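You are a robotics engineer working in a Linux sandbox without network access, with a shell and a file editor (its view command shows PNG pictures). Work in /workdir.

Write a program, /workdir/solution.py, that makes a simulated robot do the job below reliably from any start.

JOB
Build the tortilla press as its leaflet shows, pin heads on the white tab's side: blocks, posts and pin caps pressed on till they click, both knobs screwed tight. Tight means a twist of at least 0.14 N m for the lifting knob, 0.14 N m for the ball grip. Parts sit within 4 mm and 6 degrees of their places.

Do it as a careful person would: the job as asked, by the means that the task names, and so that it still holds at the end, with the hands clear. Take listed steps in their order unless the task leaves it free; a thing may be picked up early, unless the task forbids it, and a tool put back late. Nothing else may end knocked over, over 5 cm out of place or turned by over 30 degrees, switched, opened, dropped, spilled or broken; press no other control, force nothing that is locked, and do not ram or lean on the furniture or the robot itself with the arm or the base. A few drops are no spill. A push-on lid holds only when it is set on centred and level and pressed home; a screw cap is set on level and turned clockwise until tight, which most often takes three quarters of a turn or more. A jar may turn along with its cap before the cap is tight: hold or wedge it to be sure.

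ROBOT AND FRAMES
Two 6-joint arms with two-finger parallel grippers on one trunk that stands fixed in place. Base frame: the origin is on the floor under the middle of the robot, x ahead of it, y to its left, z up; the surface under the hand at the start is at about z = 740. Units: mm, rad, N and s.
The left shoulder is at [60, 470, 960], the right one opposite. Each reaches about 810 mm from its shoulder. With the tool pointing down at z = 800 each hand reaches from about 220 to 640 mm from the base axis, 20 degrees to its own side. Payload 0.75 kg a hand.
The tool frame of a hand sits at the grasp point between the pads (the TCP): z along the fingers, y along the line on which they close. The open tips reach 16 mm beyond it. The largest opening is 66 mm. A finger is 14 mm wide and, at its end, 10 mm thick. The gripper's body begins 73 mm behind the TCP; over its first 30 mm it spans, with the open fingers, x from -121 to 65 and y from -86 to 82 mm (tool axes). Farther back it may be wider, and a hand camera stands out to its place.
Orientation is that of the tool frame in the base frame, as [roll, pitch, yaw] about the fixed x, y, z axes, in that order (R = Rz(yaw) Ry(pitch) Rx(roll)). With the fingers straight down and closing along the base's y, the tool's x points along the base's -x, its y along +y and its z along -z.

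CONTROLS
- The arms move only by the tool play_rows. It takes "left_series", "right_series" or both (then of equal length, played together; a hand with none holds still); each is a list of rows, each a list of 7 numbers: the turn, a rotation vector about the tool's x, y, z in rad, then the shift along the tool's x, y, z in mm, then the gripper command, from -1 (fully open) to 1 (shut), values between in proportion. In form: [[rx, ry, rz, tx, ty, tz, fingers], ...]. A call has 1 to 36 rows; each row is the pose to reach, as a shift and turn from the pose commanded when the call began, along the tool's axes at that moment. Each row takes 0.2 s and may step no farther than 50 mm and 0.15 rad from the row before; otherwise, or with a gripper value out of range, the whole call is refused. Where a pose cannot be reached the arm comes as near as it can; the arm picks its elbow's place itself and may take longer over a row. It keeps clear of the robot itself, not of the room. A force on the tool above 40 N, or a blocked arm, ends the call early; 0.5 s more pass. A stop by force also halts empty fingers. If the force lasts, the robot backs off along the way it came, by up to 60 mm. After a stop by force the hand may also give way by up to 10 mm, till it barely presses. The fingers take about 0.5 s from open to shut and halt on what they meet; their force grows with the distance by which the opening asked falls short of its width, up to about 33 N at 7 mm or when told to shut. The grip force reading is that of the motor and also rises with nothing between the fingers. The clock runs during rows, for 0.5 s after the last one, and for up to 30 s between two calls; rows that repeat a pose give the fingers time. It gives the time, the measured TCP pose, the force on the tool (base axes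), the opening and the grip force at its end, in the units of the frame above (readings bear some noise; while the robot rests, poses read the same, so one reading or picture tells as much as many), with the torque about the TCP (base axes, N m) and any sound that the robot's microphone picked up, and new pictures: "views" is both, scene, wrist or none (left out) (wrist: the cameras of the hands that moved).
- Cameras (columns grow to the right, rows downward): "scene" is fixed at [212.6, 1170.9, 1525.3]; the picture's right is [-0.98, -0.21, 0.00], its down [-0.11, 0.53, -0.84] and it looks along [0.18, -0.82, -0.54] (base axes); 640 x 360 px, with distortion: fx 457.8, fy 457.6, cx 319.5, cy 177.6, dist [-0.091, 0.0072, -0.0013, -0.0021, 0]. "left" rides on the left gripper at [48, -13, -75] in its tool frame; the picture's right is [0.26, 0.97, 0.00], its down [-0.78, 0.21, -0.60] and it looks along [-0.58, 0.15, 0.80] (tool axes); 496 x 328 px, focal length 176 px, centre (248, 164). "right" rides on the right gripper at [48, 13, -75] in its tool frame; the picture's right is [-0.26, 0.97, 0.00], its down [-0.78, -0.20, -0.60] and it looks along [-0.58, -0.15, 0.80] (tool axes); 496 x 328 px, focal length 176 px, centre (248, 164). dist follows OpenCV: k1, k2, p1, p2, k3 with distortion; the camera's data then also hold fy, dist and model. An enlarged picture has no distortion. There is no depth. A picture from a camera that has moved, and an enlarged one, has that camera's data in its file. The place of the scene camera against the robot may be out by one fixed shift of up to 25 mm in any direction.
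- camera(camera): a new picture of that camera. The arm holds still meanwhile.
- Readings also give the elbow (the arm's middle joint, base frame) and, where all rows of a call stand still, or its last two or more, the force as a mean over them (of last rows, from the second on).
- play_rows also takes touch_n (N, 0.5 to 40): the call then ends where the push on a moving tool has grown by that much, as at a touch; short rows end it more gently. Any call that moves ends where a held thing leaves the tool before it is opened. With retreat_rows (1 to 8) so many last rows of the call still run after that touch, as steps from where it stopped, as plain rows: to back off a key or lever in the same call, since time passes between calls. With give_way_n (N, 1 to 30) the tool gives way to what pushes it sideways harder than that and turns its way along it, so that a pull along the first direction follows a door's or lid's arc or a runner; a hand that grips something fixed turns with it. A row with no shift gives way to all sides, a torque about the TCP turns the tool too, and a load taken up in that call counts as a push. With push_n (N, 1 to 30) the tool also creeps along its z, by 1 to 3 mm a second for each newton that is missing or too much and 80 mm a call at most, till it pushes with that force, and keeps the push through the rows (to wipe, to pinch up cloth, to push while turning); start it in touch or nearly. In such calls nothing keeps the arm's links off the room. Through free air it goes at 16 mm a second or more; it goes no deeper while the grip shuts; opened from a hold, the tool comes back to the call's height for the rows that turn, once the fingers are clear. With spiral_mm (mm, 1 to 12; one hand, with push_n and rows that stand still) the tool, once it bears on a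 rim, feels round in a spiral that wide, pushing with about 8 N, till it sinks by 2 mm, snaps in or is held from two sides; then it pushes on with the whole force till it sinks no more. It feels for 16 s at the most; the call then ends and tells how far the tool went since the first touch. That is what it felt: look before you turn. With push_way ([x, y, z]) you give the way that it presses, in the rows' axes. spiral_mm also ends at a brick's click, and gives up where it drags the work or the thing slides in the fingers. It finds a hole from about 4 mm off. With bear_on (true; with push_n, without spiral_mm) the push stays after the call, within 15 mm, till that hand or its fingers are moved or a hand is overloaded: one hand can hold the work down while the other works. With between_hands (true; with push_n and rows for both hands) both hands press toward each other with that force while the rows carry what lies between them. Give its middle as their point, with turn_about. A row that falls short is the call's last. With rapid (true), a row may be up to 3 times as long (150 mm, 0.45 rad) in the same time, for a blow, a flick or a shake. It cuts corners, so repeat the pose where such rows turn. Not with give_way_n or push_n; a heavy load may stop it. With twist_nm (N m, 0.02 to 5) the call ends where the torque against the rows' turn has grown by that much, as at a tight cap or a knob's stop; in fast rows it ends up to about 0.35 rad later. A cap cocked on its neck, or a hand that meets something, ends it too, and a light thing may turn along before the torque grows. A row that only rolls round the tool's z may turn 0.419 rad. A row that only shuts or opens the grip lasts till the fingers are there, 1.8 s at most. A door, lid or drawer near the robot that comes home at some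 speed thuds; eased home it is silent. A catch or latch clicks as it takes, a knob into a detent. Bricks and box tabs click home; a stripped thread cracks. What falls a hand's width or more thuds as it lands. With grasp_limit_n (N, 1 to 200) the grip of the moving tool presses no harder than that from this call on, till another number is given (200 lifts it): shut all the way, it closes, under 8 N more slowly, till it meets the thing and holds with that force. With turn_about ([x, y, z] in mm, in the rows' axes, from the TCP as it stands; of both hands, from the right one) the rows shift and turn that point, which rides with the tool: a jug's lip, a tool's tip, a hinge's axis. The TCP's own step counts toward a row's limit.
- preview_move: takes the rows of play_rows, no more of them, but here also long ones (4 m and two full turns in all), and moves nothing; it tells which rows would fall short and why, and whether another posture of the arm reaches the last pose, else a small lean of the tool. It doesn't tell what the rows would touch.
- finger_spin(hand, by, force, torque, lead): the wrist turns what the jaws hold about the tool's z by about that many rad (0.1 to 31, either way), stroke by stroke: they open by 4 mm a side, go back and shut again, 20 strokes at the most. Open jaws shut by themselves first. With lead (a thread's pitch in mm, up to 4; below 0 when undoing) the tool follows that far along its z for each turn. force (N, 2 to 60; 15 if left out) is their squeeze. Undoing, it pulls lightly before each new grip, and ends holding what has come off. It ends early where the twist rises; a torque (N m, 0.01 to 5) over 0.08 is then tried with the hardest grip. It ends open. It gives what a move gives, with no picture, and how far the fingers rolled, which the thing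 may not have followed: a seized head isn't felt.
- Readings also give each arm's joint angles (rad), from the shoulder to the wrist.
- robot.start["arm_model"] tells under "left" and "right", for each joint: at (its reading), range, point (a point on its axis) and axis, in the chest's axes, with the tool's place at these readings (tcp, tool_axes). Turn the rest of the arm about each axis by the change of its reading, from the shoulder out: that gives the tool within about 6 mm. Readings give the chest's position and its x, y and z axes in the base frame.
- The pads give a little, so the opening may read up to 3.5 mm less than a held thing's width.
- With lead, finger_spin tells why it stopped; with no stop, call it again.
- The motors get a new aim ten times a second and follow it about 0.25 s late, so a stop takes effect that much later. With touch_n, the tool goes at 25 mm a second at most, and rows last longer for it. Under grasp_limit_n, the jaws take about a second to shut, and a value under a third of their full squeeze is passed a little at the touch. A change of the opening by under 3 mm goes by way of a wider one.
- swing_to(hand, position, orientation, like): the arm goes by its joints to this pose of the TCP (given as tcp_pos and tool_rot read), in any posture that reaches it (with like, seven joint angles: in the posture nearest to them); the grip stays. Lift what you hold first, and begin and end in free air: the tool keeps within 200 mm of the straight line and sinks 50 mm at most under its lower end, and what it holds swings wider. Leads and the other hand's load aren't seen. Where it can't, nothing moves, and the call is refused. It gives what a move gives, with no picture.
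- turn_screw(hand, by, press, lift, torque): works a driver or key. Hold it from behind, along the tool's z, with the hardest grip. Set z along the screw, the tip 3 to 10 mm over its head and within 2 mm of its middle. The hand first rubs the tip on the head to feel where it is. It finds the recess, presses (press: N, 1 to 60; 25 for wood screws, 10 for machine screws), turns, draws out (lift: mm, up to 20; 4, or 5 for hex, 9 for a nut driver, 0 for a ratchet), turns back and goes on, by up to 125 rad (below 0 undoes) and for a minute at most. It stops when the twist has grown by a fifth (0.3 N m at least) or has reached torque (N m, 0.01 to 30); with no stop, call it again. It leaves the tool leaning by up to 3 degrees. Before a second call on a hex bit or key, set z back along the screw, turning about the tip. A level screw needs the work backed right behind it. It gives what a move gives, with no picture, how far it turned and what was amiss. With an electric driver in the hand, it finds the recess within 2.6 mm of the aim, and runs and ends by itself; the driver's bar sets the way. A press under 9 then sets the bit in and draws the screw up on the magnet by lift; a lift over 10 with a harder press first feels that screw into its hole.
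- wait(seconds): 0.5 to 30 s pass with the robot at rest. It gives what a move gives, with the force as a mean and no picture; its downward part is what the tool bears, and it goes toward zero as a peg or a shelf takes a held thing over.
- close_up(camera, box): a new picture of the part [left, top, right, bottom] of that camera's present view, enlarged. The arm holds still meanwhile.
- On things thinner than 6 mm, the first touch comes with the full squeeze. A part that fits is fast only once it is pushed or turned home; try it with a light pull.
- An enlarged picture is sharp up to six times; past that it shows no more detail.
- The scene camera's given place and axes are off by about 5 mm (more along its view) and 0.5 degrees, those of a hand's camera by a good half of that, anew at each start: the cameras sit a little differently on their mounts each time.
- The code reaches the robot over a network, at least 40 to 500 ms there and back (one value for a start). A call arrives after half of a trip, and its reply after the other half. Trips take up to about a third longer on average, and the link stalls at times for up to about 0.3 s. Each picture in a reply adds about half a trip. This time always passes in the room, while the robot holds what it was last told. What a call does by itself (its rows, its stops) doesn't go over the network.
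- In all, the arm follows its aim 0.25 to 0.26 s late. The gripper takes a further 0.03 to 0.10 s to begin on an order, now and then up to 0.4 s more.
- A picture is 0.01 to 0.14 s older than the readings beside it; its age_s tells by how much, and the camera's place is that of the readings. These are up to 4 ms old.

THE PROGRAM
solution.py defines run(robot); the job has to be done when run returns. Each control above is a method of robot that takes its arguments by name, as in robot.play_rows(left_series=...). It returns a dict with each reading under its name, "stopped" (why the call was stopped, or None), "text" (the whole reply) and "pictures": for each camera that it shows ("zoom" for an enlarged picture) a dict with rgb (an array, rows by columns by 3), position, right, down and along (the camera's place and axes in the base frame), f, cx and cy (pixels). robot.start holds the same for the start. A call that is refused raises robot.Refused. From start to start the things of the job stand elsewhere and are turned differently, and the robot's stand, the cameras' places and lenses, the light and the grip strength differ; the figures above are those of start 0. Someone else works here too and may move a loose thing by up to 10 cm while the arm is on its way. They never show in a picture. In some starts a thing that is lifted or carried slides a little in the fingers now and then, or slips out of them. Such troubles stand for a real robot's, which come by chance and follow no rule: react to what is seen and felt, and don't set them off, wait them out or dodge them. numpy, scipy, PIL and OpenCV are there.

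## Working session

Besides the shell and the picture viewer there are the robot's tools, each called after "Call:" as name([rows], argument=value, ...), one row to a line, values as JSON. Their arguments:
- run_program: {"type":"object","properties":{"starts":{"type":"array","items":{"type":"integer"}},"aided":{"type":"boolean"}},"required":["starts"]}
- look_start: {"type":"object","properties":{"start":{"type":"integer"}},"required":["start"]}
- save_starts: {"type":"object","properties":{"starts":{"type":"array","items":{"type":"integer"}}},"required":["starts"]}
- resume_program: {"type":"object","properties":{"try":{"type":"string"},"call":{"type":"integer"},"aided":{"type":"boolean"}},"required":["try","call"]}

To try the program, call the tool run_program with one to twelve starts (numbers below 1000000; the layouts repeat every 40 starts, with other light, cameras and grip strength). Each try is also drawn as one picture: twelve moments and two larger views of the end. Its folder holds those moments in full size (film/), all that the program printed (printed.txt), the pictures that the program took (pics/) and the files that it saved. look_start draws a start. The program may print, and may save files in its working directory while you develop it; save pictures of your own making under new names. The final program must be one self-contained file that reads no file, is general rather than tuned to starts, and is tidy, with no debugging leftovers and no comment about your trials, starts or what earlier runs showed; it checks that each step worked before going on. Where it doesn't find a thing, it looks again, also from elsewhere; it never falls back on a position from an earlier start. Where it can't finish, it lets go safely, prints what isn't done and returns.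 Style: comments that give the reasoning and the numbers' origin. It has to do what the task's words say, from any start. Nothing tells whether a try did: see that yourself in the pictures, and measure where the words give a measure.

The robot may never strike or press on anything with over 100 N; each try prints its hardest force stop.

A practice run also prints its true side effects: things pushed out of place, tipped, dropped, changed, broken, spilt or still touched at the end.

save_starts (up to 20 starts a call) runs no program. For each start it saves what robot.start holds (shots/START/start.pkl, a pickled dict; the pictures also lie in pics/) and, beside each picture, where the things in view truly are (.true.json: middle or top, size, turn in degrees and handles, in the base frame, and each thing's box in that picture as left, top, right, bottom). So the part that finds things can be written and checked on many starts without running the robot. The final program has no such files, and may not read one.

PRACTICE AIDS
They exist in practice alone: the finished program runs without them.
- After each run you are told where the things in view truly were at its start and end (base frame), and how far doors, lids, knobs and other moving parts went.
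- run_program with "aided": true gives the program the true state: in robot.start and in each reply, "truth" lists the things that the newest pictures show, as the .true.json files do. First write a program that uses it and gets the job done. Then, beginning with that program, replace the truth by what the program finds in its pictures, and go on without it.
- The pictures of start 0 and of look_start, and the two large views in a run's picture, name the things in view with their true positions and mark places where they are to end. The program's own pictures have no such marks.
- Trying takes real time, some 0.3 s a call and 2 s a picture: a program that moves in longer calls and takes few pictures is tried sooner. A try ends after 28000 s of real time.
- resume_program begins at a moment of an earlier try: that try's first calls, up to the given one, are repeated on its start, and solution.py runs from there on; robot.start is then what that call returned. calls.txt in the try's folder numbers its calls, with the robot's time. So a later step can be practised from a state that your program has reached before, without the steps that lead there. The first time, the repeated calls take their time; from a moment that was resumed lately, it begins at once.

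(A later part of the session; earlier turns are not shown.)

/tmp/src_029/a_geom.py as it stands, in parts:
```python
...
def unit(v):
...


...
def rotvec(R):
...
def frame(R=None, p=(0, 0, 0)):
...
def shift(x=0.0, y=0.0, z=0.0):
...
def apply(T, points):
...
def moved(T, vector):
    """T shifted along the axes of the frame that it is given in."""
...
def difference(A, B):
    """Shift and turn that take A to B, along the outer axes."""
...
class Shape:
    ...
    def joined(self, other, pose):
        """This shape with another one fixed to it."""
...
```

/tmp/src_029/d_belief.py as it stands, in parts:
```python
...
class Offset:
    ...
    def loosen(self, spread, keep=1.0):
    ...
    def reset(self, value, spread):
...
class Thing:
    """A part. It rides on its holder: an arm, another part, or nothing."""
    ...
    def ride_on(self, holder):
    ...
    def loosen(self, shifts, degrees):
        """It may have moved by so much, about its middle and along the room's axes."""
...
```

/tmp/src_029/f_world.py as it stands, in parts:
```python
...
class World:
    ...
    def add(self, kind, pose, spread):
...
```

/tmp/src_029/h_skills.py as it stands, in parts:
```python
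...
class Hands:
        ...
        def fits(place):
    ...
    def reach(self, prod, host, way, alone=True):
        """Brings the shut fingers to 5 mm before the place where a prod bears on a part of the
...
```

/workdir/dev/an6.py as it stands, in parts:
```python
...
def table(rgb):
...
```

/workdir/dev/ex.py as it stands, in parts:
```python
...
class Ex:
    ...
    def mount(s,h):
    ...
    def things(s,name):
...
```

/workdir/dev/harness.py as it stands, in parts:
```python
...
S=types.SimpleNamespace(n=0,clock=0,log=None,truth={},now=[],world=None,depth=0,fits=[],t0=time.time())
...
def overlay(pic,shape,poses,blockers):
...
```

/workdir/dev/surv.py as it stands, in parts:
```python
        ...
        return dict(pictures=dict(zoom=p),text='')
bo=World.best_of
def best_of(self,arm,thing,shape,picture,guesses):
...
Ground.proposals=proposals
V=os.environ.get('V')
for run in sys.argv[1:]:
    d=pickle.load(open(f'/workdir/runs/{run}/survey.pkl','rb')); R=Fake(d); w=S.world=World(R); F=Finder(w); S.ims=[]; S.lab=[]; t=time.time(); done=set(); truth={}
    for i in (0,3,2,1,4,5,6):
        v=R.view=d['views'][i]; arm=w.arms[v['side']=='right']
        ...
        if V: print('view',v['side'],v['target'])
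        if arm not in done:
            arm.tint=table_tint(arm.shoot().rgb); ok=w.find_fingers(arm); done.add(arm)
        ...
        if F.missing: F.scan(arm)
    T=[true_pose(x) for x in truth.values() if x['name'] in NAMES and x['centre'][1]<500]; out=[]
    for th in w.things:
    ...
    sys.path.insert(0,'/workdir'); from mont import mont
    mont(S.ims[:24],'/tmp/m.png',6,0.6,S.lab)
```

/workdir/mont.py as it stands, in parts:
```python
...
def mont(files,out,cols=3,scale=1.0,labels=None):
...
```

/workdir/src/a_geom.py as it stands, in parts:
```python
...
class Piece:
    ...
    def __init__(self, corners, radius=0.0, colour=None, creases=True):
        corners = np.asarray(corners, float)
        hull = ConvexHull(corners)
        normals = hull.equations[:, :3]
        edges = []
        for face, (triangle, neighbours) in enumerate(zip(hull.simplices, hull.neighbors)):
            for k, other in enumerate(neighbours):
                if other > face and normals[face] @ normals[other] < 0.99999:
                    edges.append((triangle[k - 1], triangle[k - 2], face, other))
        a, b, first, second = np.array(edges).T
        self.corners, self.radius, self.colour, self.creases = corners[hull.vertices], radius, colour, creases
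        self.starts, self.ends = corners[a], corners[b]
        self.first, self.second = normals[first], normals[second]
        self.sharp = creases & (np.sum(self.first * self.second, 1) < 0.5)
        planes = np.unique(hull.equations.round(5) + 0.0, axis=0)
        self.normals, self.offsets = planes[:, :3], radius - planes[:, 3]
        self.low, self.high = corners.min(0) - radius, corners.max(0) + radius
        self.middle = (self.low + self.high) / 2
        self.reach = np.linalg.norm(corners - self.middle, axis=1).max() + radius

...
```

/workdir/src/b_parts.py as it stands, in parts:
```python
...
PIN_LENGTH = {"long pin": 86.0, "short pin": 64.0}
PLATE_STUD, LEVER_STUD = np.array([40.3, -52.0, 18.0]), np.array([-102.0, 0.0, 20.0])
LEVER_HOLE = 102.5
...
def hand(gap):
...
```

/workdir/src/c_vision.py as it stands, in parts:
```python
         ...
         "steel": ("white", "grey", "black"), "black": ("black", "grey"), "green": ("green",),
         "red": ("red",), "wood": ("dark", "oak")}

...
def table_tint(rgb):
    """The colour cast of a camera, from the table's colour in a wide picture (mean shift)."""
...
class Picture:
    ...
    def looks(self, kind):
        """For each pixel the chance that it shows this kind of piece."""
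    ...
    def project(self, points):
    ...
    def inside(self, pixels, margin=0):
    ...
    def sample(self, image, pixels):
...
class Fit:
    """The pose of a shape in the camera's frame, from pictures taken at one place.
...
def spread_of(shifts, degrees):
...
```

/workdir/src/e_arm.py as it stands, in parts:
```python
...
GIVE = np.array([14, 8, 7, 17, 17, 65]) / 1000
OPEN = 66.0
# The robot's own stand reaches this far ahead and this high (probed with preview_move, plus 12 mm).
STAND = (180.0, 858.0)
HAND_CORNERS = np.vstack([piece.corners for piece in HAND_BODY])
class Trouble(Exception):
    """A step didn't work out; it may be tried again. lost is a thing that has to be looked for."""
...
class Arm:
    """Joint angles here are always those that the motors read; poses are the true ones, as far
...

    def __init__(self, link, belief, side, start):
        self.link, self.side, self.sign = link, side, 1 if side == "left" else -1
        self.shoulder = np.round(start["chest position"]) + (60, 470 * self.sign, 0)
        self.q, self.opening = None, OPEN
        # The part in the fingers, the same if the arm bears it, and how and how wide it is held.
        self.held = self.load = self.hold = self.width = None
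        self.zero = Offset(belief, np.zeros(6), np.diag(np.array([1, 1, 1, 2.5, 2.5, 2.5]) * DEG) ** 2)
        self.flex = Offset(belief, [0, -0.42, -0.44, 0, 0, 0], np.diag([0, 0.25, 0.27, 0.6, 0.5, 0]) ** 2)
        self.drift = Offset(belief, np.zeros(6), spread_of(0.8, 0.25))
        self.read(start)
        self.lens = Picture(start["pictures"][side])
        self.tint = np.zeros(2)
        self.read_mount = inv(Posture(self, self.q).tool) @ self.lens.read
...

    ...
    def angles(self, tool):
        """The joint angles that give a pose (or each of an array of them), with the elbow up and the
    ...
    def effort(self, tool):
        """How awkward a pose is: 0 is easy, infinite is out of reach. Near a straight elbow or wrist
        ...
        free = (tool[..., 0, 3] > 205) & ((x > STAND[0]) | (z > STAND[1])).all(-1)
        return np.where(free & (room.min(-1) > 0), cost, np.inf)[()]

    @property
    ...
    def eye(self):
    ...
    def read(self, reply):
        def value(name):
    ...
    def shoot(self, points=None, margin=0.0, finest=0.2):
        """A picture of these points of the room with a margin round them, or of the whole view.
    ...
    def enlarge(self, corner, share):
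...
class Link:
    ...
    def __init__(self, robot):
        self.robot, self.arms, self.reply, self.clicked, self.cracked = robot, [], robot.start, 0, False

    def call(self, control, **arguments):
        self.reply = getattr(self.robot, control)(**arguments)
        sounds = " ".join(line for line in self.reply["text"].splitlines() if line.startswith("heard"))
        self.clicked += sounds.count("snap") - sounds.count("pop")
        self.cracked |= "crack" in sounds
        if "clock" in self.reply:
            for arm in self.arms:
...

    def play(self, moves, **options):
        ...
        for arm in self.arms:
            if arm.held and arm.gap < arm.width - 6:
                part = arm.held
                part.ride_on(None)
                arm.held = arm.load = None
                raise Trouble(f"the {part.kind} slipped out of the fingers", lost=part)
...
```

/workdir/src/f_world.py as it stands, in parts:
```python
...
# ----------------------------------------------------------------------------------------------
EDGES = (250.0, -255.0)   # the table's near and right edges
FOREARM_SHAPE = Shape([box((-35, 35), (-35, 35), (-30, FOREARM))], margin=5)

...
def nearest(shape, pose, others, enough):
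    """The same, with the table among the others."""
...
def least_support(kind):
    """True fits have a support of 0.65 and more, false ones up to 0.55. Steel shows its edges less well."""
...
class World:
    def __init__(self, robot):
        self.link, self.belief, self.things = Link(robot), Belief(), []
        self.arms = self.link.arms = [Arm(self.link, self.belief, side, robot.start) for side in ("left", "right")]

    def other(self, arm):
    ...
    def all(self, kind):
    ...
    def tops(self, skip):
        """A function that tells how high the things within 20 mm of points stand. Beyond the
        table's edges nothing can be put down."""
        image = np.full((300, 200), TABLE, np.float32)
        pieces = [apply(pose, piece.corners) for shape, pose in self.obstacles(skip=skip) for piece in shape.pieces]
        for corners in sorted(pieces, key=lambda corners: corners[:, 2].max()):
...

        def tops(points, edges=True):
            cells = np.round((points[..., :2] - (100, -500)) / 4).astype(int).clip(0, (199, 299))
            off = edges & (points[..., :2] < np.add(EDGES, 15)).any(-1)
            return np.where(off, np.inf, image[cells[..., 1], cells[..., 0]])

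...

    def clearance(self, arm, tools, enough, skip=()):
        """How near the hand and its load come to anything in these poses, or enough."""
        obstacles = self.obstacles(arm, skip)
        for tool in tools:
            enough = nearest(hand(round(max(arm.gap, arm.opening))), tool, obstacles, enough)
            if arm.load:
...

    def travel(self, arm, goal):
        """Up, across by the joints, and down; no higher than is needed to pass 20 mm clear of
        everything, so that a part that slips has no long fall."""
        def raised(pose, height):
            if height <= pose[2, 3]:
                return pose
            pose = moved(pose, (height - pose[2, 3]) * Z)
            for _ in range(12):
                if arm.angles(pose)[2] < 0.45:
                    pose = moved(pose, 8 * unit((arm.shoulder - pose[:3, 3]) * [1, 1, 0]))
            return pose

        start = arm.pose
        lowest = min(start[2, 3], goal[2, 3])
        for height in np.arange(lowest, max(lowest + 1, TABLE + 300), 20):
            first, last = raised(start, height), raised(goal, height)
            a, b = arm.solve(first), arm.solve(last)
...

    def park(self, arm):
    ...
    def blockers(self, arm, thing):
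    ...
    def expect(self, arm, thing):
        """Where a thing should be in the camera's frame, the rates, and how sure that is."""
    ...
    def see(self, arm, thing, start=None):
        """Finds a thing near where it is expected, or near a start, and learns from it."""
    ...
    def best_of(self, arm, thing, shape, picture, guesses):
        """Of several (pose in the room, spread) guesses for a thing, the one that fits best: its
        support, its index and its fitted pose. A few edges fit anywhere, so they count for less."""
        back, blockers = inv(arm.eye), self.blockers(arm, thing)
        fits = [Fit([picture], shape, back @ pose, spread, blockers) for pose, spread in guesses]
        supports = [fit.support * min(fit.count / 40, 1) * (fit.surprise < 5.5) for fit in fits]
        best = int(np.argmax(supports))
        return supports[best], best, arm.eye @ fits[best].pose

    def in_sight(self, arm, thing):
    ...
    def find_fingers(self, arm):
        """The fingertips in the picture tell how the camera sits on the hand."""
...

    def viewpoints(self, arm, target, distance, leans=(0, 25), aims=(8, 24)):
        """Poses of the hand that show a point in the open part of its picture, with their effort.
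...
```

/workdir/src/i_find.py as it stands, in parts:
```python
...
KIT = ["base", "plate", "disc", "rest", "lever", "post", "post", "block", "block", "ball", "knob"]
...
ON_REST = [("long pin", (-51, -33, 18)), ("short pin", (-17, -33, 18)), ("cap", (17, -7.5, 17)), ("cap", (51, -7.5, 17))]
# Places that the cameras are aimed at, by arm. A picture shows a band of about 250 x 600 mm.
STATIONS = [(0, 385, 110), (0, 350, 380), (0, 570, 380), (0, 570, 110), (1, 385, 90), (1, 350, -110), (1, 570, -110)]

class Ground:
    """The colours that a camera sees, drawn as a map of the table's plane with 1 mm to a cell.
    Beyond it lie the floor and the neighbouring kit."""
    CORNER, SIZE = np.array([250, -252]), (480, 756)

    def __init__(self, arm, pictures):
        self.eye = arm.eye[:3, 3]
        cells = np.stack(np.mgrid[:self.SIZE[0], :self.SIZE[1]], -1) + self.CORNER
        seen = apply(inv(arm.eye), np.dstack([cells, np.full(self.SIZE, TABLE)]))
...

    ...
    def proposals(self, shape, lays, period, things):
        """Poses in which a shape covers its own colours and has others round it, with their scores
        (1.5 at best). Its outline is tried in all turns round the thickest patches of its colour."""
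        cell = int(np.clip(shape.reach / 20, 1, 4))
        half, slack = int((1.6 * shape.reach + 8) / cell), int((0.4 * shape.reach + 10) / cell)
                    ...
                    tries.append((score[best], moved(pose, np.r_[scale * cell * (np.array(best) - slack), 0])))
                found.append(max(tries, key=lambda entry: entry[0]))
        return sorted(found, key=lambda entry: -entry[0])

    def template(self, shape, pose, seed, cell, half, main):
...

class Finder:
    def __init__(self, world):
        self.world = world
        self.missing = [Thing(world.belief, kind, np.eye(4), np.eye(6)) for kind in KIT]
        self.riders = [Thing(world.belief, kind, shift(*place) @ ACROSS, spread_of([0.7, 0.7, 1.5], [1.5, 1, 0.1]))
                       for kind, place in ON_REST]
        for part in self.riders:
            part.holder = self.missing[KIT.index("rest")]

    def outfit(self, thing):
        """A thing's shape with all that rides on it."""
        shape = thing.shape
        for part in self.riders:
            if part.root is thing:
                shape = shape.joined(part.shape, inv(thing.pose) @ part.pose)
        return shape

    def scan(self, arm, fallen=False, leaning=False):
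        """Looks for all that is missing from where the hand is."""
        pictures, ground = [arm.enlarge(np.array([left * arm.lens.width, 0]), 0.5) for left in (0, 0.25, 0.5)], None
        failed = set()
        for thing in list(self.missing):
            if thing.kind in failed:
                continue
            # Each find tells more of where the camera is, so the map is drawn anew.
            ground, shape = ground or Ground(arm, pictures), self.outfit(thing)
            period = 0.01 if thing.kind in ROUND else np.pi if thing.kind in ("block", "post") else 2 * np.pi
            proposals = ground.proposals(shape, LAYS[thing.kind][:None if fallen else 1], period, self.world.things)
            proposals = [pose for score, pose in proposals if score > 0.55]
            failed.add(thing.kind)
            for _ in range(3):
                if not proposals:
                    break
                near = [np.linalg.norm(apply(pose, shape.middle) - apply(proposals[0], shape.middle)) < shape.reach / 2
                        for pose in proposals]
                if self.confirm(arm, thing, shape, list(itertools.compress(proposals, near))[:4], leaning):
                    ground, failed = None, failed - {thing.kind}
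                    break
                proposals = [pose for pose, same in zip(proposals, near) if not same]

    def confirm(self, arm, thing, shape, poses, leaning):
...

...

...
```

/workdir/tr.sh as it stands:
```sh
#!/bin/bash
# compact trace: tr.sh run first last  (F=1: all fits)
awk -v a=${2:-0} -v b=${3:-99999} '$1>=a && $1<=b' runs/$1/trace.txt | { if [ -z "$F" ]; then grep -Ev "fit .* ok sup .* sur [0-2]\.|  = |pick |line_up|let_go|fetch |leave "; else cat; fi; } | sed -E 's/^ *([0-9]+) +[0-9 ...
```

```bash
cd /workdir; sed -i 's/np.array(\[-102.0, 0.0, 20.0\])/np.array([-97.5, 0.0, 20.0])/' src/b_parts.py; n=$(grep -m1 "step screw the lifting" runs/029_start3/trace.txt | awk '{print $1}'); W=150 ./tr.sh 029_start3 $n 9999 | grep -v "^[0-9]* > play_rows {'grasp_limit_n': [0-9]*} *$" | awk 'NR<48' ; echo ...; W=150 ./tr.sh 029_start3 $n 9999 | grep -v "^[0-9]* > play_rows {'grasp_limit_n': [0-9]*} *$" | tail -75
```

```text
365 #### step screw the lifting knob on
365 plan knob20 left width 24.5 0.2/24 > 0.2/24 [370 260 740] False cpu 2.1
365 grasp knob20 Hold
365 travel left [297.5 -108.8 818.5]
368 close_in left [296.3 -108 786.7] 1.4/2.6/0.5 [-1.3 0.4 -2.6] F [0.5 -0.4 3]
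370 close_in left [296.1 -107.8 786.7] 0.1/1.0/0.3 [-0.1 0.1 -1] F [-0.3 1.4 2.1]
371 glide left [296.1 -107.8 763.7] left [2.7 -2.1 2.5] F [-2.2 8.1 3.1] 
372 truth knob [300,-113,750] -52.0 0 [740,761]
372 fingers left 0 gap 23.8
373 glide left [293.6 -106.9 791.3] left [3 -0.1 -1.1] F [4.8 -15.8 -4.9] 
374 set_down left [370 260 740]
374 travel left [364.3 254.3 786.7]
378 truth post [386,10,795] 87.0 0 [762,827]
382 truth plate [411,116,783] -93.0 0 [764,802]
384 close_in left [364.3 254.4 769.8] 3.1/4.2/0.5 3.7/3.7/0.6 3.9/3.9/0.5 3.4/3.8/0.6 3.1/3.7/0.9 3.1/3.6/0.6 3.1/3.7/0.6 3.2/3.4/0.7 [-1.8 2.7 -3.4] 
385 > play_rows {} stops so far: 1,the hardest at 52 N | stopped in row 4 (left hand): the force on the tool passed its limit at 52 N (the readings ar
385 glide left [364.3 254.4 760.8] False left [-1.8 2.9 -13.2] F [-2.3 1.7 6] 
386 truth knob [374,255,750] 47.0 0 [740,760]
386 > play_rows {} stops so far: 1,the hardest at 52 N
386 fingers left 35.8 gap 35.9
387 > play_rows {} stops so far: 1,the hardest at 52 N
387 glide left [365.9 251.8 829.2] left [0.2 -2.6 4.2] F [-0.6 0.7 -5] 
388 fit knob FAIL sup 0.16 sur 1.5 n 194 d [1.2 0.9 1.4] [0 0.3 0.3]
388 plan knob20 left width 24.5 0.0/1 > 1.0/0 [353 61.5 783.6] cpu 1.2
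388 grasp knob20 Hold
388 travel left [371.8 257.1 829.2]
389 > play_rows {} stops so far: 1,the hardest at 52 N
390 fit knob ok sup 0.63 sur 4.9 n 188 d [-1 1.4 -7] [-1.1 0.3 0.8]
391 > play_rows {} stops so far: 1,the hardest at 52 N
392 > play_rows {} stops so far: 1,the hardest at 52 N
393 > play_rows {} stops so far: 1,the hardest at 52 N
393 close_in left [370.4 257.6 792] 2.7/-7.9/1.0 4.2/-3.4/0.7 0.9/-0.6/0.3 [0.9 -0.1 0.6] F [1.1 -2.1 3.1]
395 > play_rows {} stops so far: 1,the hardest at 52 N
395 close_in left [370.4 257.5 790.8] 0.3/-0.4/0.2 [0.2 -0.2 0.4] F [0.4 -0.6 3.8]
396 > play_rows {} stops so far: 1,the hardest at 52 N
396 glide left [370.4 257.5 767.8] left [0.9 -0.9 1] F [0.8 -0.5 3.3] 
397 truth knob [375,255,750] 47.0 0 [740,760]
397 > play_rows {} stops so far: 1,the hardest at 52 N
397 fingers left 0 gap 23.3
398 > play_rows {} stops so far: 1,the hardest at 52 N
398 glide left [369.9 258.5 796.7] left [1.6 -1.4 1.4] F [3.2 -3.2 -6.6] 
399 travel left [353.2 63.1 850.1]
400 > play_rows {} stops so far: 1,the hardest at 52 N
401 fit plate ok sup 0.66 sur 4.2 n 400 d [-1.2 0.6 -1] [-1 0.1 -0.3]
403 > play_rows {} stops so far: 1,the hardest at 52 N
403 close_in left [354.2 63.8 825.3] 0.4/0.4/0.3 [-0.3 0.2 -0.4] F [1.2 -0.4 2.6]
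405 enter Fitting 6
...
469 > play_rows {'grasp_limit_n': 10} stops so far: 1,the hardest at 52 N
469 roll q6 1.112 cmd 1.108 twist 0.03 gap 23.9 z 810.4 F [4.73 -6.19 -0.32]
469 fingers left 0 gap 23.9
470 truth knob [358,61,793] 82.0 0 [783,803]
470 > play_rows {'twist_nm': 0.1} stops so far: 1,the hardest at 52 N
470 roll q6 -1.076 cmd -1.092 twist 0.08 gap 23.9 z 810.8 F [3.5 -5 0.4]
471 > play_rows {'grasp_limit_n': 200} stops so far: 1,the hardest at 52 N
471 roll q6 -1.079 cmd -1.092 twist 0.03 gap 31.9 z 810.9 F [2.11 -2.91 -1.4]
471 fingers left 32.3 gap 31.9
472 > play_rows {} stops so far: 1,the hardest at 52 N
472 roll q6 1.109 cmd 1.108 twist 0.02 gap 31.9 z 811.3 F [3.3 -4.1 -0.6]
473 > play_rows {'grasp_limit_n': 10} stops so far: 1,the hardest at 52 N
473 roll q6 1.114 cmd 1.108 twist -0.0 gap 23.7 z 811.4 F [1.73 -2.66 -0.27]
473 fingers left 0 gap 23.7
474 > play_rows {'twist_nm': 0.1} stops so far: 1,the hardest at 52 N
474 roll q6 -1.076 cmd -1.092 twist 0.06 gap 23.7 z 811.3 F [-0.2 0 -0.1]
475 > play_rows {'grasp_limit_n': 200} stops so far: 1,the hardest at 52 N
475 roll q6 -1.08 cmd -1.092 twist 0.01 gap 31.9 z 811.5 F [-1.56 2.56 -1.59]
475 fingers left 32.3 gap 31.9
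476 > play_rows {} stops so far: 1,the hardest at 52 N
476 roll q6 1.112 cmd 1.108 twist 0.02 gap 31.9 z 811.7 F [0 0.8 -1.2]
477 > play_rows {'grasp_limit_n': 10} stops so far: 1,the hardest at 52 N
477 roll q6 1.116 cmd 1.108 twist 0.01 gap 24.3 z 811.7 F [-1.74 2.62 -0.17]
477 fingers left 0 gap 24.3
478 truth knob [358,61,792] -167.0 0 [782,802]
478 > play_rows {'twist_nm': 0.1} stops so far: 1,the hardest at 52 N
478 roll q6 -1.072 cmd -1.092 twist 0.08 gap 24.1 z 812.1 F [3.4 -4.7 1.6]
479 truth plate [414,116,783] -90.0 0 [764,802]
479 truth knob [362,60,793] -166.0 0 [783,803]
479 > play_rows {'grasp_limit_n': 200} stops so far: 1,the hardest at 52 N
479 roll q6 -1.076 cmd -1.092 twist 0.05 gap 32.1 z 811.8 F [4.98 -6.87 -0.57]
479 fingers left 32.3 gap 32.1
480 truth knob [361,60,793] -166.0 0 [783,803]
480 > play_rows {} stops so far: 1,the hardest at 52 N
480 roll q6 1.105 cmd 1.108 twist 0.06 gap 31.9 z 811.8 F [-0.7 0.6 -0.3]
481 truth knob [361,61,793] -166.0 0 [783,803]
481 > play_rows {'grasp_limit_n': 10} stops so far: 1,the hardest at 52 N
481 roll q6 1.113 cmd 1.108 twist 0.03 gap 24.3 z 811.9 F [1.61 -2.63 -0.22]
481 fingers left 0 gap 24.3
482 truth knob [360,60,792] 70.0 0 [782,802]
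482 > play_rows {'twist_nm': 0.1} stops so far: 1,the hardest at 52 N
482 roll q6 -1.077 cmd -1.092 twist -0.01 gap 24.1 z 812.3 F [1.1 -0.7 -0.1]
483 > play_rows {'grasp_limit_n': 200} stops so far: 1,the hardest at 52 N
483 roll q6 -1.083 cmd -1.092 twist 0.02 gap 32.0 z 812.4 F [-1.24 2.08 -1.05]
483 fingers left 32.3 gap 32.0
484 > play_rows {} stops so far: 1,the hardest at 52 N
484 roll q6 1.107 cmd 1.108 twist 0.01 gap 32.0 z 812.6 F [1.4 -1.1 -0.1]
485 truth knob [360,61,792] 70.0 0 [782,802]
485 > play_rows {'grasp_limit_n': 10} stops so far: 1,the hardest at 52 N
485 roll q6 1.114 cmd 1.108 twist 0.04 gap 24.2 z 812.5 F [1.72 -2.57 0.01]
485 fingers left 0 gap 24.2
486 > play_rows {'twist_nm': 0.1} stops so far: 1,the hardest at 52 N | stopped in row 4 (left hand): the torque grew by the amount asked; the command
486 roll q6 0.297 cmd 0.297 twist -0.1 gap 24.0 z 812.2 F [1.8 -2.7 0.6]
487 > play_rows {'grasp_limit_n': 200} stops so far: 1,the hardest at 52 N
487 roll q6 0.311 cmd 0.297 twist 0.02 gap 32.6 z 812.5 F [0.21 -0.7 0.11]
487 fingers left 32.3 gap 32.6
488 > play_rows {} stops so far: 1,the hardest at 52 N
488 roll q6 1.117 cmd 1.108 twist 0.02 gap 32.6 z 812.8 F [-3.7 5.6 -0.6]
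489 > play_rows {'grasp_limit_n': 200} stops so far: 1,the hardest at 52 N
489 roll q6 1.122 cmd 1.108 twist 0.04 gap 23.4 z 812.9 F [-1.66 2.75 -0.28]
489 fingers left 0 gap 23.4
490 > play_rows {} stops so far: 1,the hardest at 52 N
490 roll q6 1.093 cmd 1.048 twist 0.24 gap 23.4 z 812.9 F [-2 2.8 0]
491 > play_rows {} stops so far: 1,the hardest at 52 N
491 roll q6 1.072 cmd 1.028 twist 0.25 gap 23.4 z 812.9 F [-2.5 1.5 0.8]
492 > play_rows {} stops so far: 1,the hardest at 52 N
492 roll q6 1.056 cmd 1.008 twist 0.29 gap 23.4 z 812.9 F [-2.4 2.4 -0.1]
493 > play_rows {} stops so far: 1,the hardest at 52 N
493 fingers left 32.4 gap 32.5
494 > play_rows {} stops so far: 1,the hardest at 52 N
494 glide left [355.8 60.9 863] left [-1 1.5 -6] F [-0.1 -1.3 -4.7] 
495 fit plate FAIL sup 0.48 sur 2.3 n 311 d [-0.9 0.1 -1.7] [-0.5 0.1 0.8]
496 fit plate FAIL sup 0.32 sur 2.1 n 281 d [-1.7 -2.5 0.5] [-0.1 0.3 5.3]
497 fit plate FAIL sup 0.36 sur 1.6 n 230 d [-1.6 -2.6 0.5] [-0.2 0.3 5.3]
497 Traceback (most recent call last):
```

```bash
cd /workdir; grep -h "fingers .* 0 gap\|fingers .* 0.0 gap" runs/02[89]*/trace.txt | awk '{print $NF}' | sort -n | head -3; grep -h "finger_gap" runs/029_start3/calls.txt | head -2; python3 - <<'E'
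def sub(p,*pairs):
    s=open(p).read()
    for a,b in zip(pairs[::2],pairs[1::2]):
        assert s.count(a)==1,(p,a,s.count(a)); s=s.replace(a,b)
    open(p,'w').write(s)
sub('src/e_arm.py',
'''    def __init__(self, link, belief, side, start):
        self.link, self.side, self.sign = link, side, 1 if side == "left" else -1
''','''    def __init__(self, link, belief, corner, side, start):
        self.link, self.corner, self.side, self.sign = link, corner, side, 1 if side == "left" else -1
''',
'''        # The part in the fingers, the same if the arm bears it, and how and how wide it is held.
        self.held = self.load = self.hold = self.width = None
''','''        # The part in the fingers, the same if the arm bears it, how it was taken, what it rode on
        # before, and the seat that it is bound for.
        self.held = self.load = self.hold = self.taken_from = self.fitting = None
''',
'''        return np.where(free & (room.min(-1) > 0), cost, np.inf)[()]
''','''        return np.where(free & self.has_room(tool) & (room.min(-1) > 0), cost, np.inf)[()]

    def has_room(self, tool, slack=0.0):
        """Whether the hand's body keeps clear of the leaflet and of the next kit on the table. The
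        leaflet stands behind all parts, over 400 mm from the table's edge, and leans back by 27
        degrees. The next kit begins 780 mm from the table's end and is up to 80 mm high."""
        x, y, z = (tool[..., k, :3] @ HAND_CORNERS.T + tool[..., k, 3:] for k in range(3))
        leaflet = np.maximum(tool[..., 0, 3:], self.corner[0] + 375) + 30 + 0.45 * (z - TABLE)
        return ((x < leaflet + slack) & ((y < self.corner[1] + 790) | (z > TABLE + 88 - slack))).all(-1)

    def raised(self, pose, height):
        """A pose lifted to a height, and drawn in if that is out of reach."""
        if height > pose[2, 3]:
            pose = moved(pose, (height - pose[2, 3]) * Z)
            for _ in range(12):
                if self.angles(pose)[2] < 0.45:
                    pose = moved(pose, 8 * unit((self.shoulder - pose[:3, 3]) * [1, 1, 0]))
        return pose
''',
'''        self.robot, self.arms, self.reply, self.clicked, self.cracked = robot, [], robot.start, 0, False

    def call(self, control, **arguments):
        self.reply = getattr(self.robot, control)(**arguments)
''','''        self.robot, self.arms, self.reply = robot, [], robot.start
        self.snaps, self.pops, self.cracked = 0, 0, False

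    def call(self, control, **arguments):
        try:
            self.reply = getattr(self.robot, control)(**arguments)
        except self.robot.Refused as refusal:
            raise Trouble(f"the robot refused: {refusal}") from None
''',
'''        self.clicked += sounds.count("snap") - sounds.count("pop")
''','''        self.snaps += sounds.count("snap")
        self.pops += sounds.count("pop")
''',
'''            if arm.held and arm.gap < arm.width - 6:
                part = arm.held
                part.ride_on(None)
''','''            if arm.held and arm.gap < EMPTY:
                part = arm.held
                part.ride_on(None if arm.load else arm.taken_from)
''',
'''OPEN = 66.0
''','''OPEN, EMPTY = 66.0, 2.5              # the thinnest thing to hold, a pin's shank, reads 4.5 mm or more
''')
sub('src/f_world.py',
'''EDGES = (250.0, -255.0)   # the table's near and right edges
''','',
'''        self.arms = self.link.arms = [Arm(self.link, self.belief, side, robot.start) for side in ("left", "right")]
''','''        self.corner = np.full(2, np.inf)   # of the table, nearest and farthest right, once it has been seen
        self.arms = self.link.arms = [Arm(self.link, self.belief, self.corner, side, robot.start) for side in ("left", "right")]
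''',
'''        image = np.full((300, 200), TABLE, np.float32)
''','''        image = np.full((330, 200), TABLE, np.float32)
''',
'''.astype(int).clip(0, (199, 299))
            off = edges & (points[..., :2] < np.add(EDGES, 15)).any(-1)
''','''.astype(int).clip(0, (199, 329))
            off = edges & ((points[..., :2] < self.corner + 25) | (points[..., :2] > self.corner + (385, 755))).any(-1)
''',
'''        table's edges nothing can be put down."""''','''        table's edges, and by the leaflet and the next kit, nothing can be put down."""''',
'''        obstacles = self.obstacles(arm, skip)
        for tool in tools:
''','''        if not arm.has_room(np.array(tools), 10).all():
            return 0.0
        obstacles = self.obstacles(arm, skip)
        for tool in tools:
''',
'''        def raised(pose, height):
            if height <= pose[2, 3]:
                return pose
            pose = moved(pose, (height - pose[2, 3]) * Z)
            for _ in range(12):
                if arm.angles(pose)[2] < 0.45:
                    pose = moved(pose, 8 * unit((arm.shoulder - pose[:3, 3]) * [1, 1, 0]))
            return pose

''','',
'raised(start, height), raised(goal, height)','arm.raised(start, height), arm.raised(goal, height)',
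'''        """Of several (pose in the room, spread) guesses for a thing, the one that fits best: its
        support, its index and its fitted pose. A few edges fit anywhere, so they count for less."""
''','''        """Of several (pose in the room, spread) guesses for a thing, the one that fits best: its
        index and its fit. A few edges fit anywhere, so they count for less."""
''',
'''        supports = [fit.support * min(fit.count / 40, 1) * (fit.surprise < 5.5) for fit in fits]
        best = int(np.argmax(supports))
        return supports[best], best, arm.eye @ fits[best].pose
''','''        for fit in fits:
            fit.support *= min(fit.count / 40, 1) * (fit.surprise < 5.5)
        return max(enumerate(fits), key=lambda entry: entry[1].support * (1 + entry[1].details / 2))
''')
s=open('src/f_world.py').read()
s=s[:s.index('    def viewpoints(')]+'''    def overlook(self, target, distance, arms, heading=0.0):
        """Brings a camera to where it has a point in the open band above the fingers, and gives its
        arm. If it can, it looks from the robot's side, or from so many degrees round from there."""
        views = []
        for arm, yaw, lean in itertools.product(arms, range(-180, 180, 20), (0, 10, 20, 32, 44, -12, -24)):
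            R = rot((heading + yaw) * DEG * Z) @ DOWN @ rot(-lean * DEG * Y)
            sight = np.array([-np.sin(13 * DEG), 0, np.cos(13 * DEG)])
            tool = frame(R, target - R @ (arm.mount.value[:3, 3] + distance * sight))
            views.append((arm.effort(tool) + abs(yaw) / 60 + (lean / 30) ** 2, arm, tool))
        for cost, arm, tool in sorted(views, key=lambda view: view[0]):
            if np.isfinite(cost) and nearest(hand(OPEN), tool, self.obstacles(), 25) >= 25:
                self.park(self.other(arm))
                arm.opening = OPEN
                self.travel(arm, tool)
                return arm
        return None
'''
open('src/f_world.py','w').write(s)

s=open('src/i_find.py').read()
a=s.index('# Places that the cameras'); b=s.index('class Ground')
s=s[:a]+'''# Where the cameras are aimed, from the table's corner. A picture shows a band of about 250 x 600 mm.
STATIONS = [(100, 140), (320, 140), (320, 360), (320, 630), (100, 630), (135, 360)]


'''+s[b:]
s=s[:s.index('class Finder')]+'''class Finder:
    def __init__(self, world):
        self.world = world
        self.missing = [Thing(world.belief, kind, np.eye(4), np.eye(6)) for kind in KIT]
        self.riders = [Thing(world.belief, kind, shift(*place) @ ACROSS, spread_of([0.7, 0.7, 1.5], [1.5, 1, 0.1]))
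                       for kind, place in ON_REST]
        for part in self.riders:
            part.holder = self.missing[KIT.index("rest")]
        self.base, self.ready = self.missing[0], []

    def survey(self):
        """The base is large and its edges are straight, so it tells each camera how it is tilted.
        That comes first; then the table's edges can be measured, and the small parts placed."""
        world, (left, right) = self.world, self.world.arms
        for y in (130, 280, -20):
            if self.base in self.missing and world.overlook((390, y, TABLE), 330, [left]):
                self.get_ready(left)
                self.find_corner(left)
                self.scan(left, [self.base])
        if self.base in self.missing:
            raise Trouble("the base can't be found")
        if right not in self.ready:
            self.find_corner(left)
            self.scan(left, self.missing)
            world.overlook((*world.corner + (110, 170), TABLE), 330, [right])
            self.get_ready(right)
            world.see(right, self.base)
            self.scan(right, self.missing)
            self.find_corner(right, axes=[1])
        self.search()

    def get_ready(self, arm):
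        if arm not in self.ready:
            arm.tint = table_tint(arm.shoot().rgb)
            self.world.find_fingers(arm)
            self.ready.append(arm)

    def find_corner(self, arm, axes=(0, 1)):
        """The table's corner is where the quarter plane begins that holds most of the table's colour
        and least of others. The parts hide much of the table, so other colours count for less."""
        picture, cells = arm.shoot(), np.stack(np.mgrid[560:120:-3, 400:-420:-3], -1)
        seen = apply(inv(arm.eye), np.dstack([cells, np.full(cells.shape[:2], TABLE)]))
        pixels = picture.project(seen)
        votes = (picture.sample(picture.looks("table"), pixels) - 0.25) * picture.inside(pixels) * (seen[..., 2] > 0)
        votes *= picture.sample(picture.looks("black"), pixels) < 0.5
        best = np.argmax(votes.cumsum(0).cumsum(1))
        self.world.corner[list(axes)] = cells.reshape(-1, 2)[best, list(axes)]

    def lose(self, thing):
        """A thing is not where it was; it takes along what rides on it."""
        thing.ride_on(None)
        self.riders += [part for part in self.world.things if part.root is thing and part is not thing]
        self.world.things = [other for other in self.world.things if other.root is not thing]
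        self.missing.append(thing)

    def search(self, first=()):
        """Looks for all that is missing: at some places first, then all over the table, and then
        from other sides and for parts that lie askew."""
        world = self.world
        for heading, step, fallen, leaning in ((0, 0, bool(first), False), (50, 45, True, False), (-50, -45, True, True)):
            places = [(place[:2], 260, heading + more) for place in first for more in (0, 90)]
            places += [(world.corner + station + (step / 2, step), 330, heading) for station in STATIONS]
            for place, distance, turned in places:
                arm = self.missing and world.overlook((*place, TABLE), distance, world.arms, turned)
                if arm:
                    self.scan(arm, self.missing, fallen, leaning)
        if self.missing:
            raise Trouble("can't find the " + ", ".join(thing.kind for thing in self.missing))

    def outfit(self, thing):
        """A thing's shape with all that rides on it."""
        shape = thing.shape
        for part in self.riders:
            if part.root is thing:
                shape = shape.joined(part.shape, inv(thing.pose) @ part.pose)
        return shape

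    def scan(self, arm, things, fallen=False, leaning=False):
        """Looks for some things from where the hand is."""
        pictures = [arm.enlarge(np.array([left * arm.lens.width, 0]), 0.5) for left in (0, 0.25, 0.5)] if things else []
        ground, failed = None, set()
        for thing in list(things):
            if thing.kind in failed:
                continue
            # Each find tells more of where the camera is, so the map is drawn anew.
            ground, shape = ground or Ground(arm, pictures), self.outfit(thing)
            period = 0.01 if thing.kind in ROUND else np.pi if thing.kind in ("block", "post") else 2 * np.pi
            places = ground.proposals(shape, LAYS[thing.kind][:None if fallen else 1], period, self.world.things)
            if any(self.confirm(arm, thing, shape, poses[:6 if fallen else 3], leaning) for poses in places[:3]):
                ground = None
            else:
                failed.add(thing.kind)

    def confirm(self, arm, thing, shape, poses, leaning):
        """Takes a close look at one place, where a thing may lie in any of these poses. Colours
        hardly tell one end from the other, so its dowels, stud or tab have to. A plain box needs
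        more support, since the floor's boards and the leaflet's lines give it some."""
        world, guesses, middle = self.world, [], shift(*shape.middle)

        def put(pose, shifts):
            thing.place.reset(pose, 0 * np.eye(6))
            thing.loosen([shifts, shifts, 6 if leaning else 0.5], [10, 10, 6] if leaning else [0.3, 0.3, 5])

        for pose in poses:
            put(pose, 4)
            guesses.append((pose, world.expect(arm, thing)[2]))
        k, fit = world.best_of(arm, thing, shape, arm.shoot(apply(poses[0], shape.corners), 14), guesses)
        plain, pose = thing.kind in ("block", "post"), arm.eye @ fit.pose
        if (fit.support < (0.68 if plain else least_support(thing.kind))
                or fit.details < 0.35 and not plain and thing.kind not in ROUND
                or (apply(pose, shape.middle)[:2] < world.corner + 3).any()):
            return False
        # It lies flat on what it lies on; what the picture says otherwise is an error of the arm.
        step = difference(poses[k] @ middle, pose @ middle)
        level = frame(rot(step[5] * Z) @ poses[k][:3, :3], apply(poses[k], shape.middle) + step[:3] * [1, 1, 0])
        put(level @ inv(middle), 15)
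        riders = [part for part in self.riders if part.root is thing]
        world.things += [thing] + riders
        if not world.see(arm, thing, start=pose):
            del world.things[-1 - len(riders):]
            return False
        self.missing.remove(thing)
        self.riders = [part for part in self.riders if part not in riders]
        return True
'''
open('src/i_find.py','w').write(s)
sub('src/i_find.py',
'''    CORNER, SIZE = np.array([250, -252]), (480, 756)
''','''    SIZE = (480, 788)
''',
"self.eye = arm.eye[:3, 3]\n","self.eye, self.corner = arm.eye[:3, 3], arm.corner.copy()\n",
'''        """Poses in which a shape covers its own colours and has others round it, with their scores
        (1.5 at best). Its outline is tried in all turns round the thickest patches of its colour."""
''','''        """Places where a shape covers its own colours and has others round it, the best first, each
        with the poses that suit it. The outline is tried in all turns round the thickest patches of
        its colour. The score is 1.5 at best; a part that is half hidden still gets 0.55."""
''',
'''                found.append(max(tries, key=lambda entry: entry[0]))
        return sorted(found, key=lambda entry: -entry[0])
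''','''                found += [entry for entry in tries if entry[0] > 0.55]
        places = []
        for _, pose in sorted(found, key=lambda entry: -entry[0]):
            poses = next((poses for poses in places
                          if np.linalg.norm(apply(pose, shape.middle) - apply(poses[0], shape.middle)) < shape.reach / 2), None)
            if poses is None:
                places.append([pose])
            elif all(np.linalg.norm(rotvec(inv(other) @ pose)) > (0.5 if period <= np.pi else 1.0) for other in poses):
                poses.append(pose)
        return places
''')
s=open('src/i_find.py').read().replace('self.CORNER','self.corner'); open('src/i_find.py','w').write(s)
sub('src/c_vision.py','''"red": ("red",), "wood": ("dark", "oak")}''','''"red": ("red",), "wood": ("dark", "oak"), "table": ("table",)}''')
E
python3 - <<'E'
p='/workdir/dev/surv.py'; s=open(p).read()
a=s.index('bo=World.best_of'); b=s.index('V=os.environ')
s=s[:a]+'''bo=World.best_of; fi=Fit.__init__
def init(self,*a,**k): fi(self,*a,**k); S.all.append(self)
Fit.__init__=init; S.all=[]
def best_of(self,arm,thing,shape,picture,guesses):
    S.all=[]; k,fit=bo(self,arm,thing,shape,picture,guesses)
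    if V: print('   confirm',thing.kind,(arm.eye@fit.pose)[:3,3].round(0),[(round(f.support,2),round(float(f.details),2),f.count,round(f.surprise,1)) for f in S.all]); S.ims.append(overlay(picture,shape,[inv(arm.eye)@guesses[k][0],fit.pose],self.blockers(arm,thing))); S.lab.append(f'{thing.kind} {fit.support:.2f}')
    return k,fit
World.best_of=best_of
'''+s[b:]
a=s.index('        if arm not in done:'); b=s.index('    T=[true_pose')
s=s[:a]+'''        if i==0: F.get_ready(arm); F.find_corner(arm); cs=[w.corner.copy()]; F.scan(arm,[F.base]); F.find_corner(arm); cs+=[w.corner.copy()]
        if i==5: F.get_ready(arm); w.see(arm,F.base)
        F.scan(arm,F.missing)
        if i==5: F.find_corner(arm,[1]); print('corner',*cs,w.corner)
'''+s[b:]
s=s.replace("(0,3,2,1,4,5,6)","(0,5,6,1,2,3)").replace("    mont(S.ims","    if V: mont(S.ims")
open(p,'w').write(s)
E
cd dev; (V=1 python3 surv.py 029_start1 029_start2 029_start3 029_start4 > /tmp/s1.txt 2>&1 &  V=1 python3 surv.py 029_start5 029_start7 029_start9 029_start10 > /tmp/s2.txt 2>&1; wait); cat /tmp/s1.txt /tmp/s2.txt | grep -E "lever|missing|disc|rror|fingers|corner|line " | cut -c1-220
```

```text
12.0
12.0
12.1
corner [ 242. -251.] [ 245. -242.] [ 245. -245.]
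   confirm disc [523. 373. 736.] [(0.72, 0.59, 385, 2.5), (0.59, 0.08, 339, 2.4), (0.61, 0.04, 315, 2.3)]
   confirm lever [536. 110. 740.] [(0.81, 0.15, 400, 1.8), (0.88, 0.71, 400, 0.6)]
029_start1 missing ['post'] | base 5/0; plate 10/1; post 2/1; block 2/0; knob 2; rest 3/1; block 3/1; ball 1; disc 11/1; lever 6/1 | pics 56 cpu 41
corner [ 257. -218.] [ 254. -245.] [ 254. -257.]
   confirm lever [635. -77. 742.] [(0.89, 0.78, 359, 2.3), (0.79, 0.08, 356, 1.5)]
   confirm disc [553. 332. 738.] [(0.81, 0.53, 400, 1.7), (0.7, 0.09, 400, 1.6), (0.78, 0.04, 369, 1.9)]
029_start2 missing [] | base 7/-1; plate 12/-1; post 6/-2; block 4/-2; block 7/-1; ball 8; knob 4; rest 7/-2; lever 11/-2; post 7/-2; disc 8/-2 | pics 48 cpu 31
corner [ 260. -275.] [ 242. -245.] [ 242. -245.]
   confirm lever [538. 169. 741.] [(0.89, 0.66, 378, 1.0), (0.75, 0.14, 392, 0.9)]
   confirm disc [605. 408. 740.] [(0.8, 0.62, 370, 1.1), (0.6, 0.09, 338, 1.2), (0.82, 0.2, 264, 1.1)]
029_start3 missing [] | base 10/-0; plate 11/0; post 9/-0; block 9/-0; block 9/0; ball 9; knob 8; rest 10/0; lever 10/0; post 10/-1; disc 10/1 | pics 45 cpu 35
corner [ 260. -212.] [ 263. -251.] [ 263. -257.]
   confirm lever [582. 161. 741.] [(0.89, 0.6, 379, 1.4), (0.82, 0.06, 391, 1.2)]
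   confirm disc [569. 382. 740.] [(0.77, 0.54, 400, 0.8), (0.66, 0.11, 400, 0.9), (0.7, 0.02, 400, 1.2)]
029_start4 missing [] | base 8/-0; plate 10/-1; block 5/-1; block 5/-1; ball 6; knob 6; rest 8/-1; lever 11/-1; post 8/-2; post 10/-0; disc 10/-1 | pics 47 cpu 30
corner [ 245. -230.] [ 257. -260.] [ 257. -251.]
   confirm lever [576. 147. 743.] [(0.92, 0.8, 289, 2.7), (0.83, 0.04, 368, 2.2)]
   confirm disc [576. 374. 741.] [(0.77, 0.54, 400, 1.8), (0.62, 0.07, 389, 1.6), (0.73, 0.01, 323, 1.5)]
029_start5 missing [] | base 3/-2; plate 11/-1; post 2/-2; ball 6; knob 1; block 4/-2; block 2/-1; rest 5/-1; lever 4/-1; post 5/-2; disc 10/-1 | pics 48 cpu 35
corner [ 239. -218.] [ 245. -236.] [ 245. -251.]
   confirm lever [558. 180. 737.] [(0.78, 0.04, 384, 4.0), (0.89, 0.75, 371, 4.0)]
   confirm disc [657. 372. 738.] [(0.61, 0.09, 393, 1.7), (0.73, 0.04, 351, 1.4), (0.84, 0.05, 305, 1.9)]
   confirm disc [662. 370. 737.] [(0.64, 0.08, 307, 2.2), (0.71, 0.04, 298, 2.1), (0.64, 0.02, 316, 2.0)]
029_start7 missing ['disc'] | base 3/0; plate 2/0; post 6/-0; block 5/1; block 5/1; knob 6; ball 9; rest 6/1; lever 5/0; post 7/1 | pics 54 cpu 36
corner [ 257. -230.] [ 254. -245.] [ 254. -248.]
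   confirm lever [595. 100. 739.] [(0.81, 0.21, 368, 1.3), (0.91, 0.74, 353, 1.2)]
   confirm disc [567. 353. 740.] [(0.8, 0.61, 400, 0.9), (0.66, 0.1, 366, 0.9), (0.68, 0.03, 379, 0.8)]
029_start9 missing [] | base 3/-0; plate 1/-1; block 4/-0; block 3/0; ball 4; knob 3; rest 3/-0; lever 1/-1; post 3/-0; post 2/-0; disc 1/0 | pics 49 cpu 37
corner [ 299. -275.] [ 296. -251.] [ 296. -248.]
   confirm lever [606. 117. 741.] [(0.77, 0.19, 372, 2.7), (0.87, 0.76, 361, 2.5)]
   confirm disc [582. 336. 740.] [(0.82, 0.61, 377, 0.7), (0.66, 0.08, 374, 0.9), (0.73, 0.02, 358, 0.9)]
029_start10 missing [] | base 4/1; plate 7/1; block 3/-0; ball 1; post 2/0; post 3/1; block 4/0; knob 2; rest 6/1; lever 7/1; disc 9/1 | pics 46 cpu 33
```

```bash
cd /workdir/dev; V=1 python3 surv.py 029_start7 >/dev/null; cp /tmp/m.png /tmp/m1.png; python3 an40.py 029_start7 029_start3; cd ..; python3 -c "
import cv2,numpy as np
a=cv2.imread('/tmp/m1.png');b=cv2.imread('/tmp/m.png');w=min(a.shape[1],b.shape[1]);cv2.imwrite('/tmp/m.png',np.vstack([a[:,:w],b[:,:w]]))"
```

```text
(no output)
```

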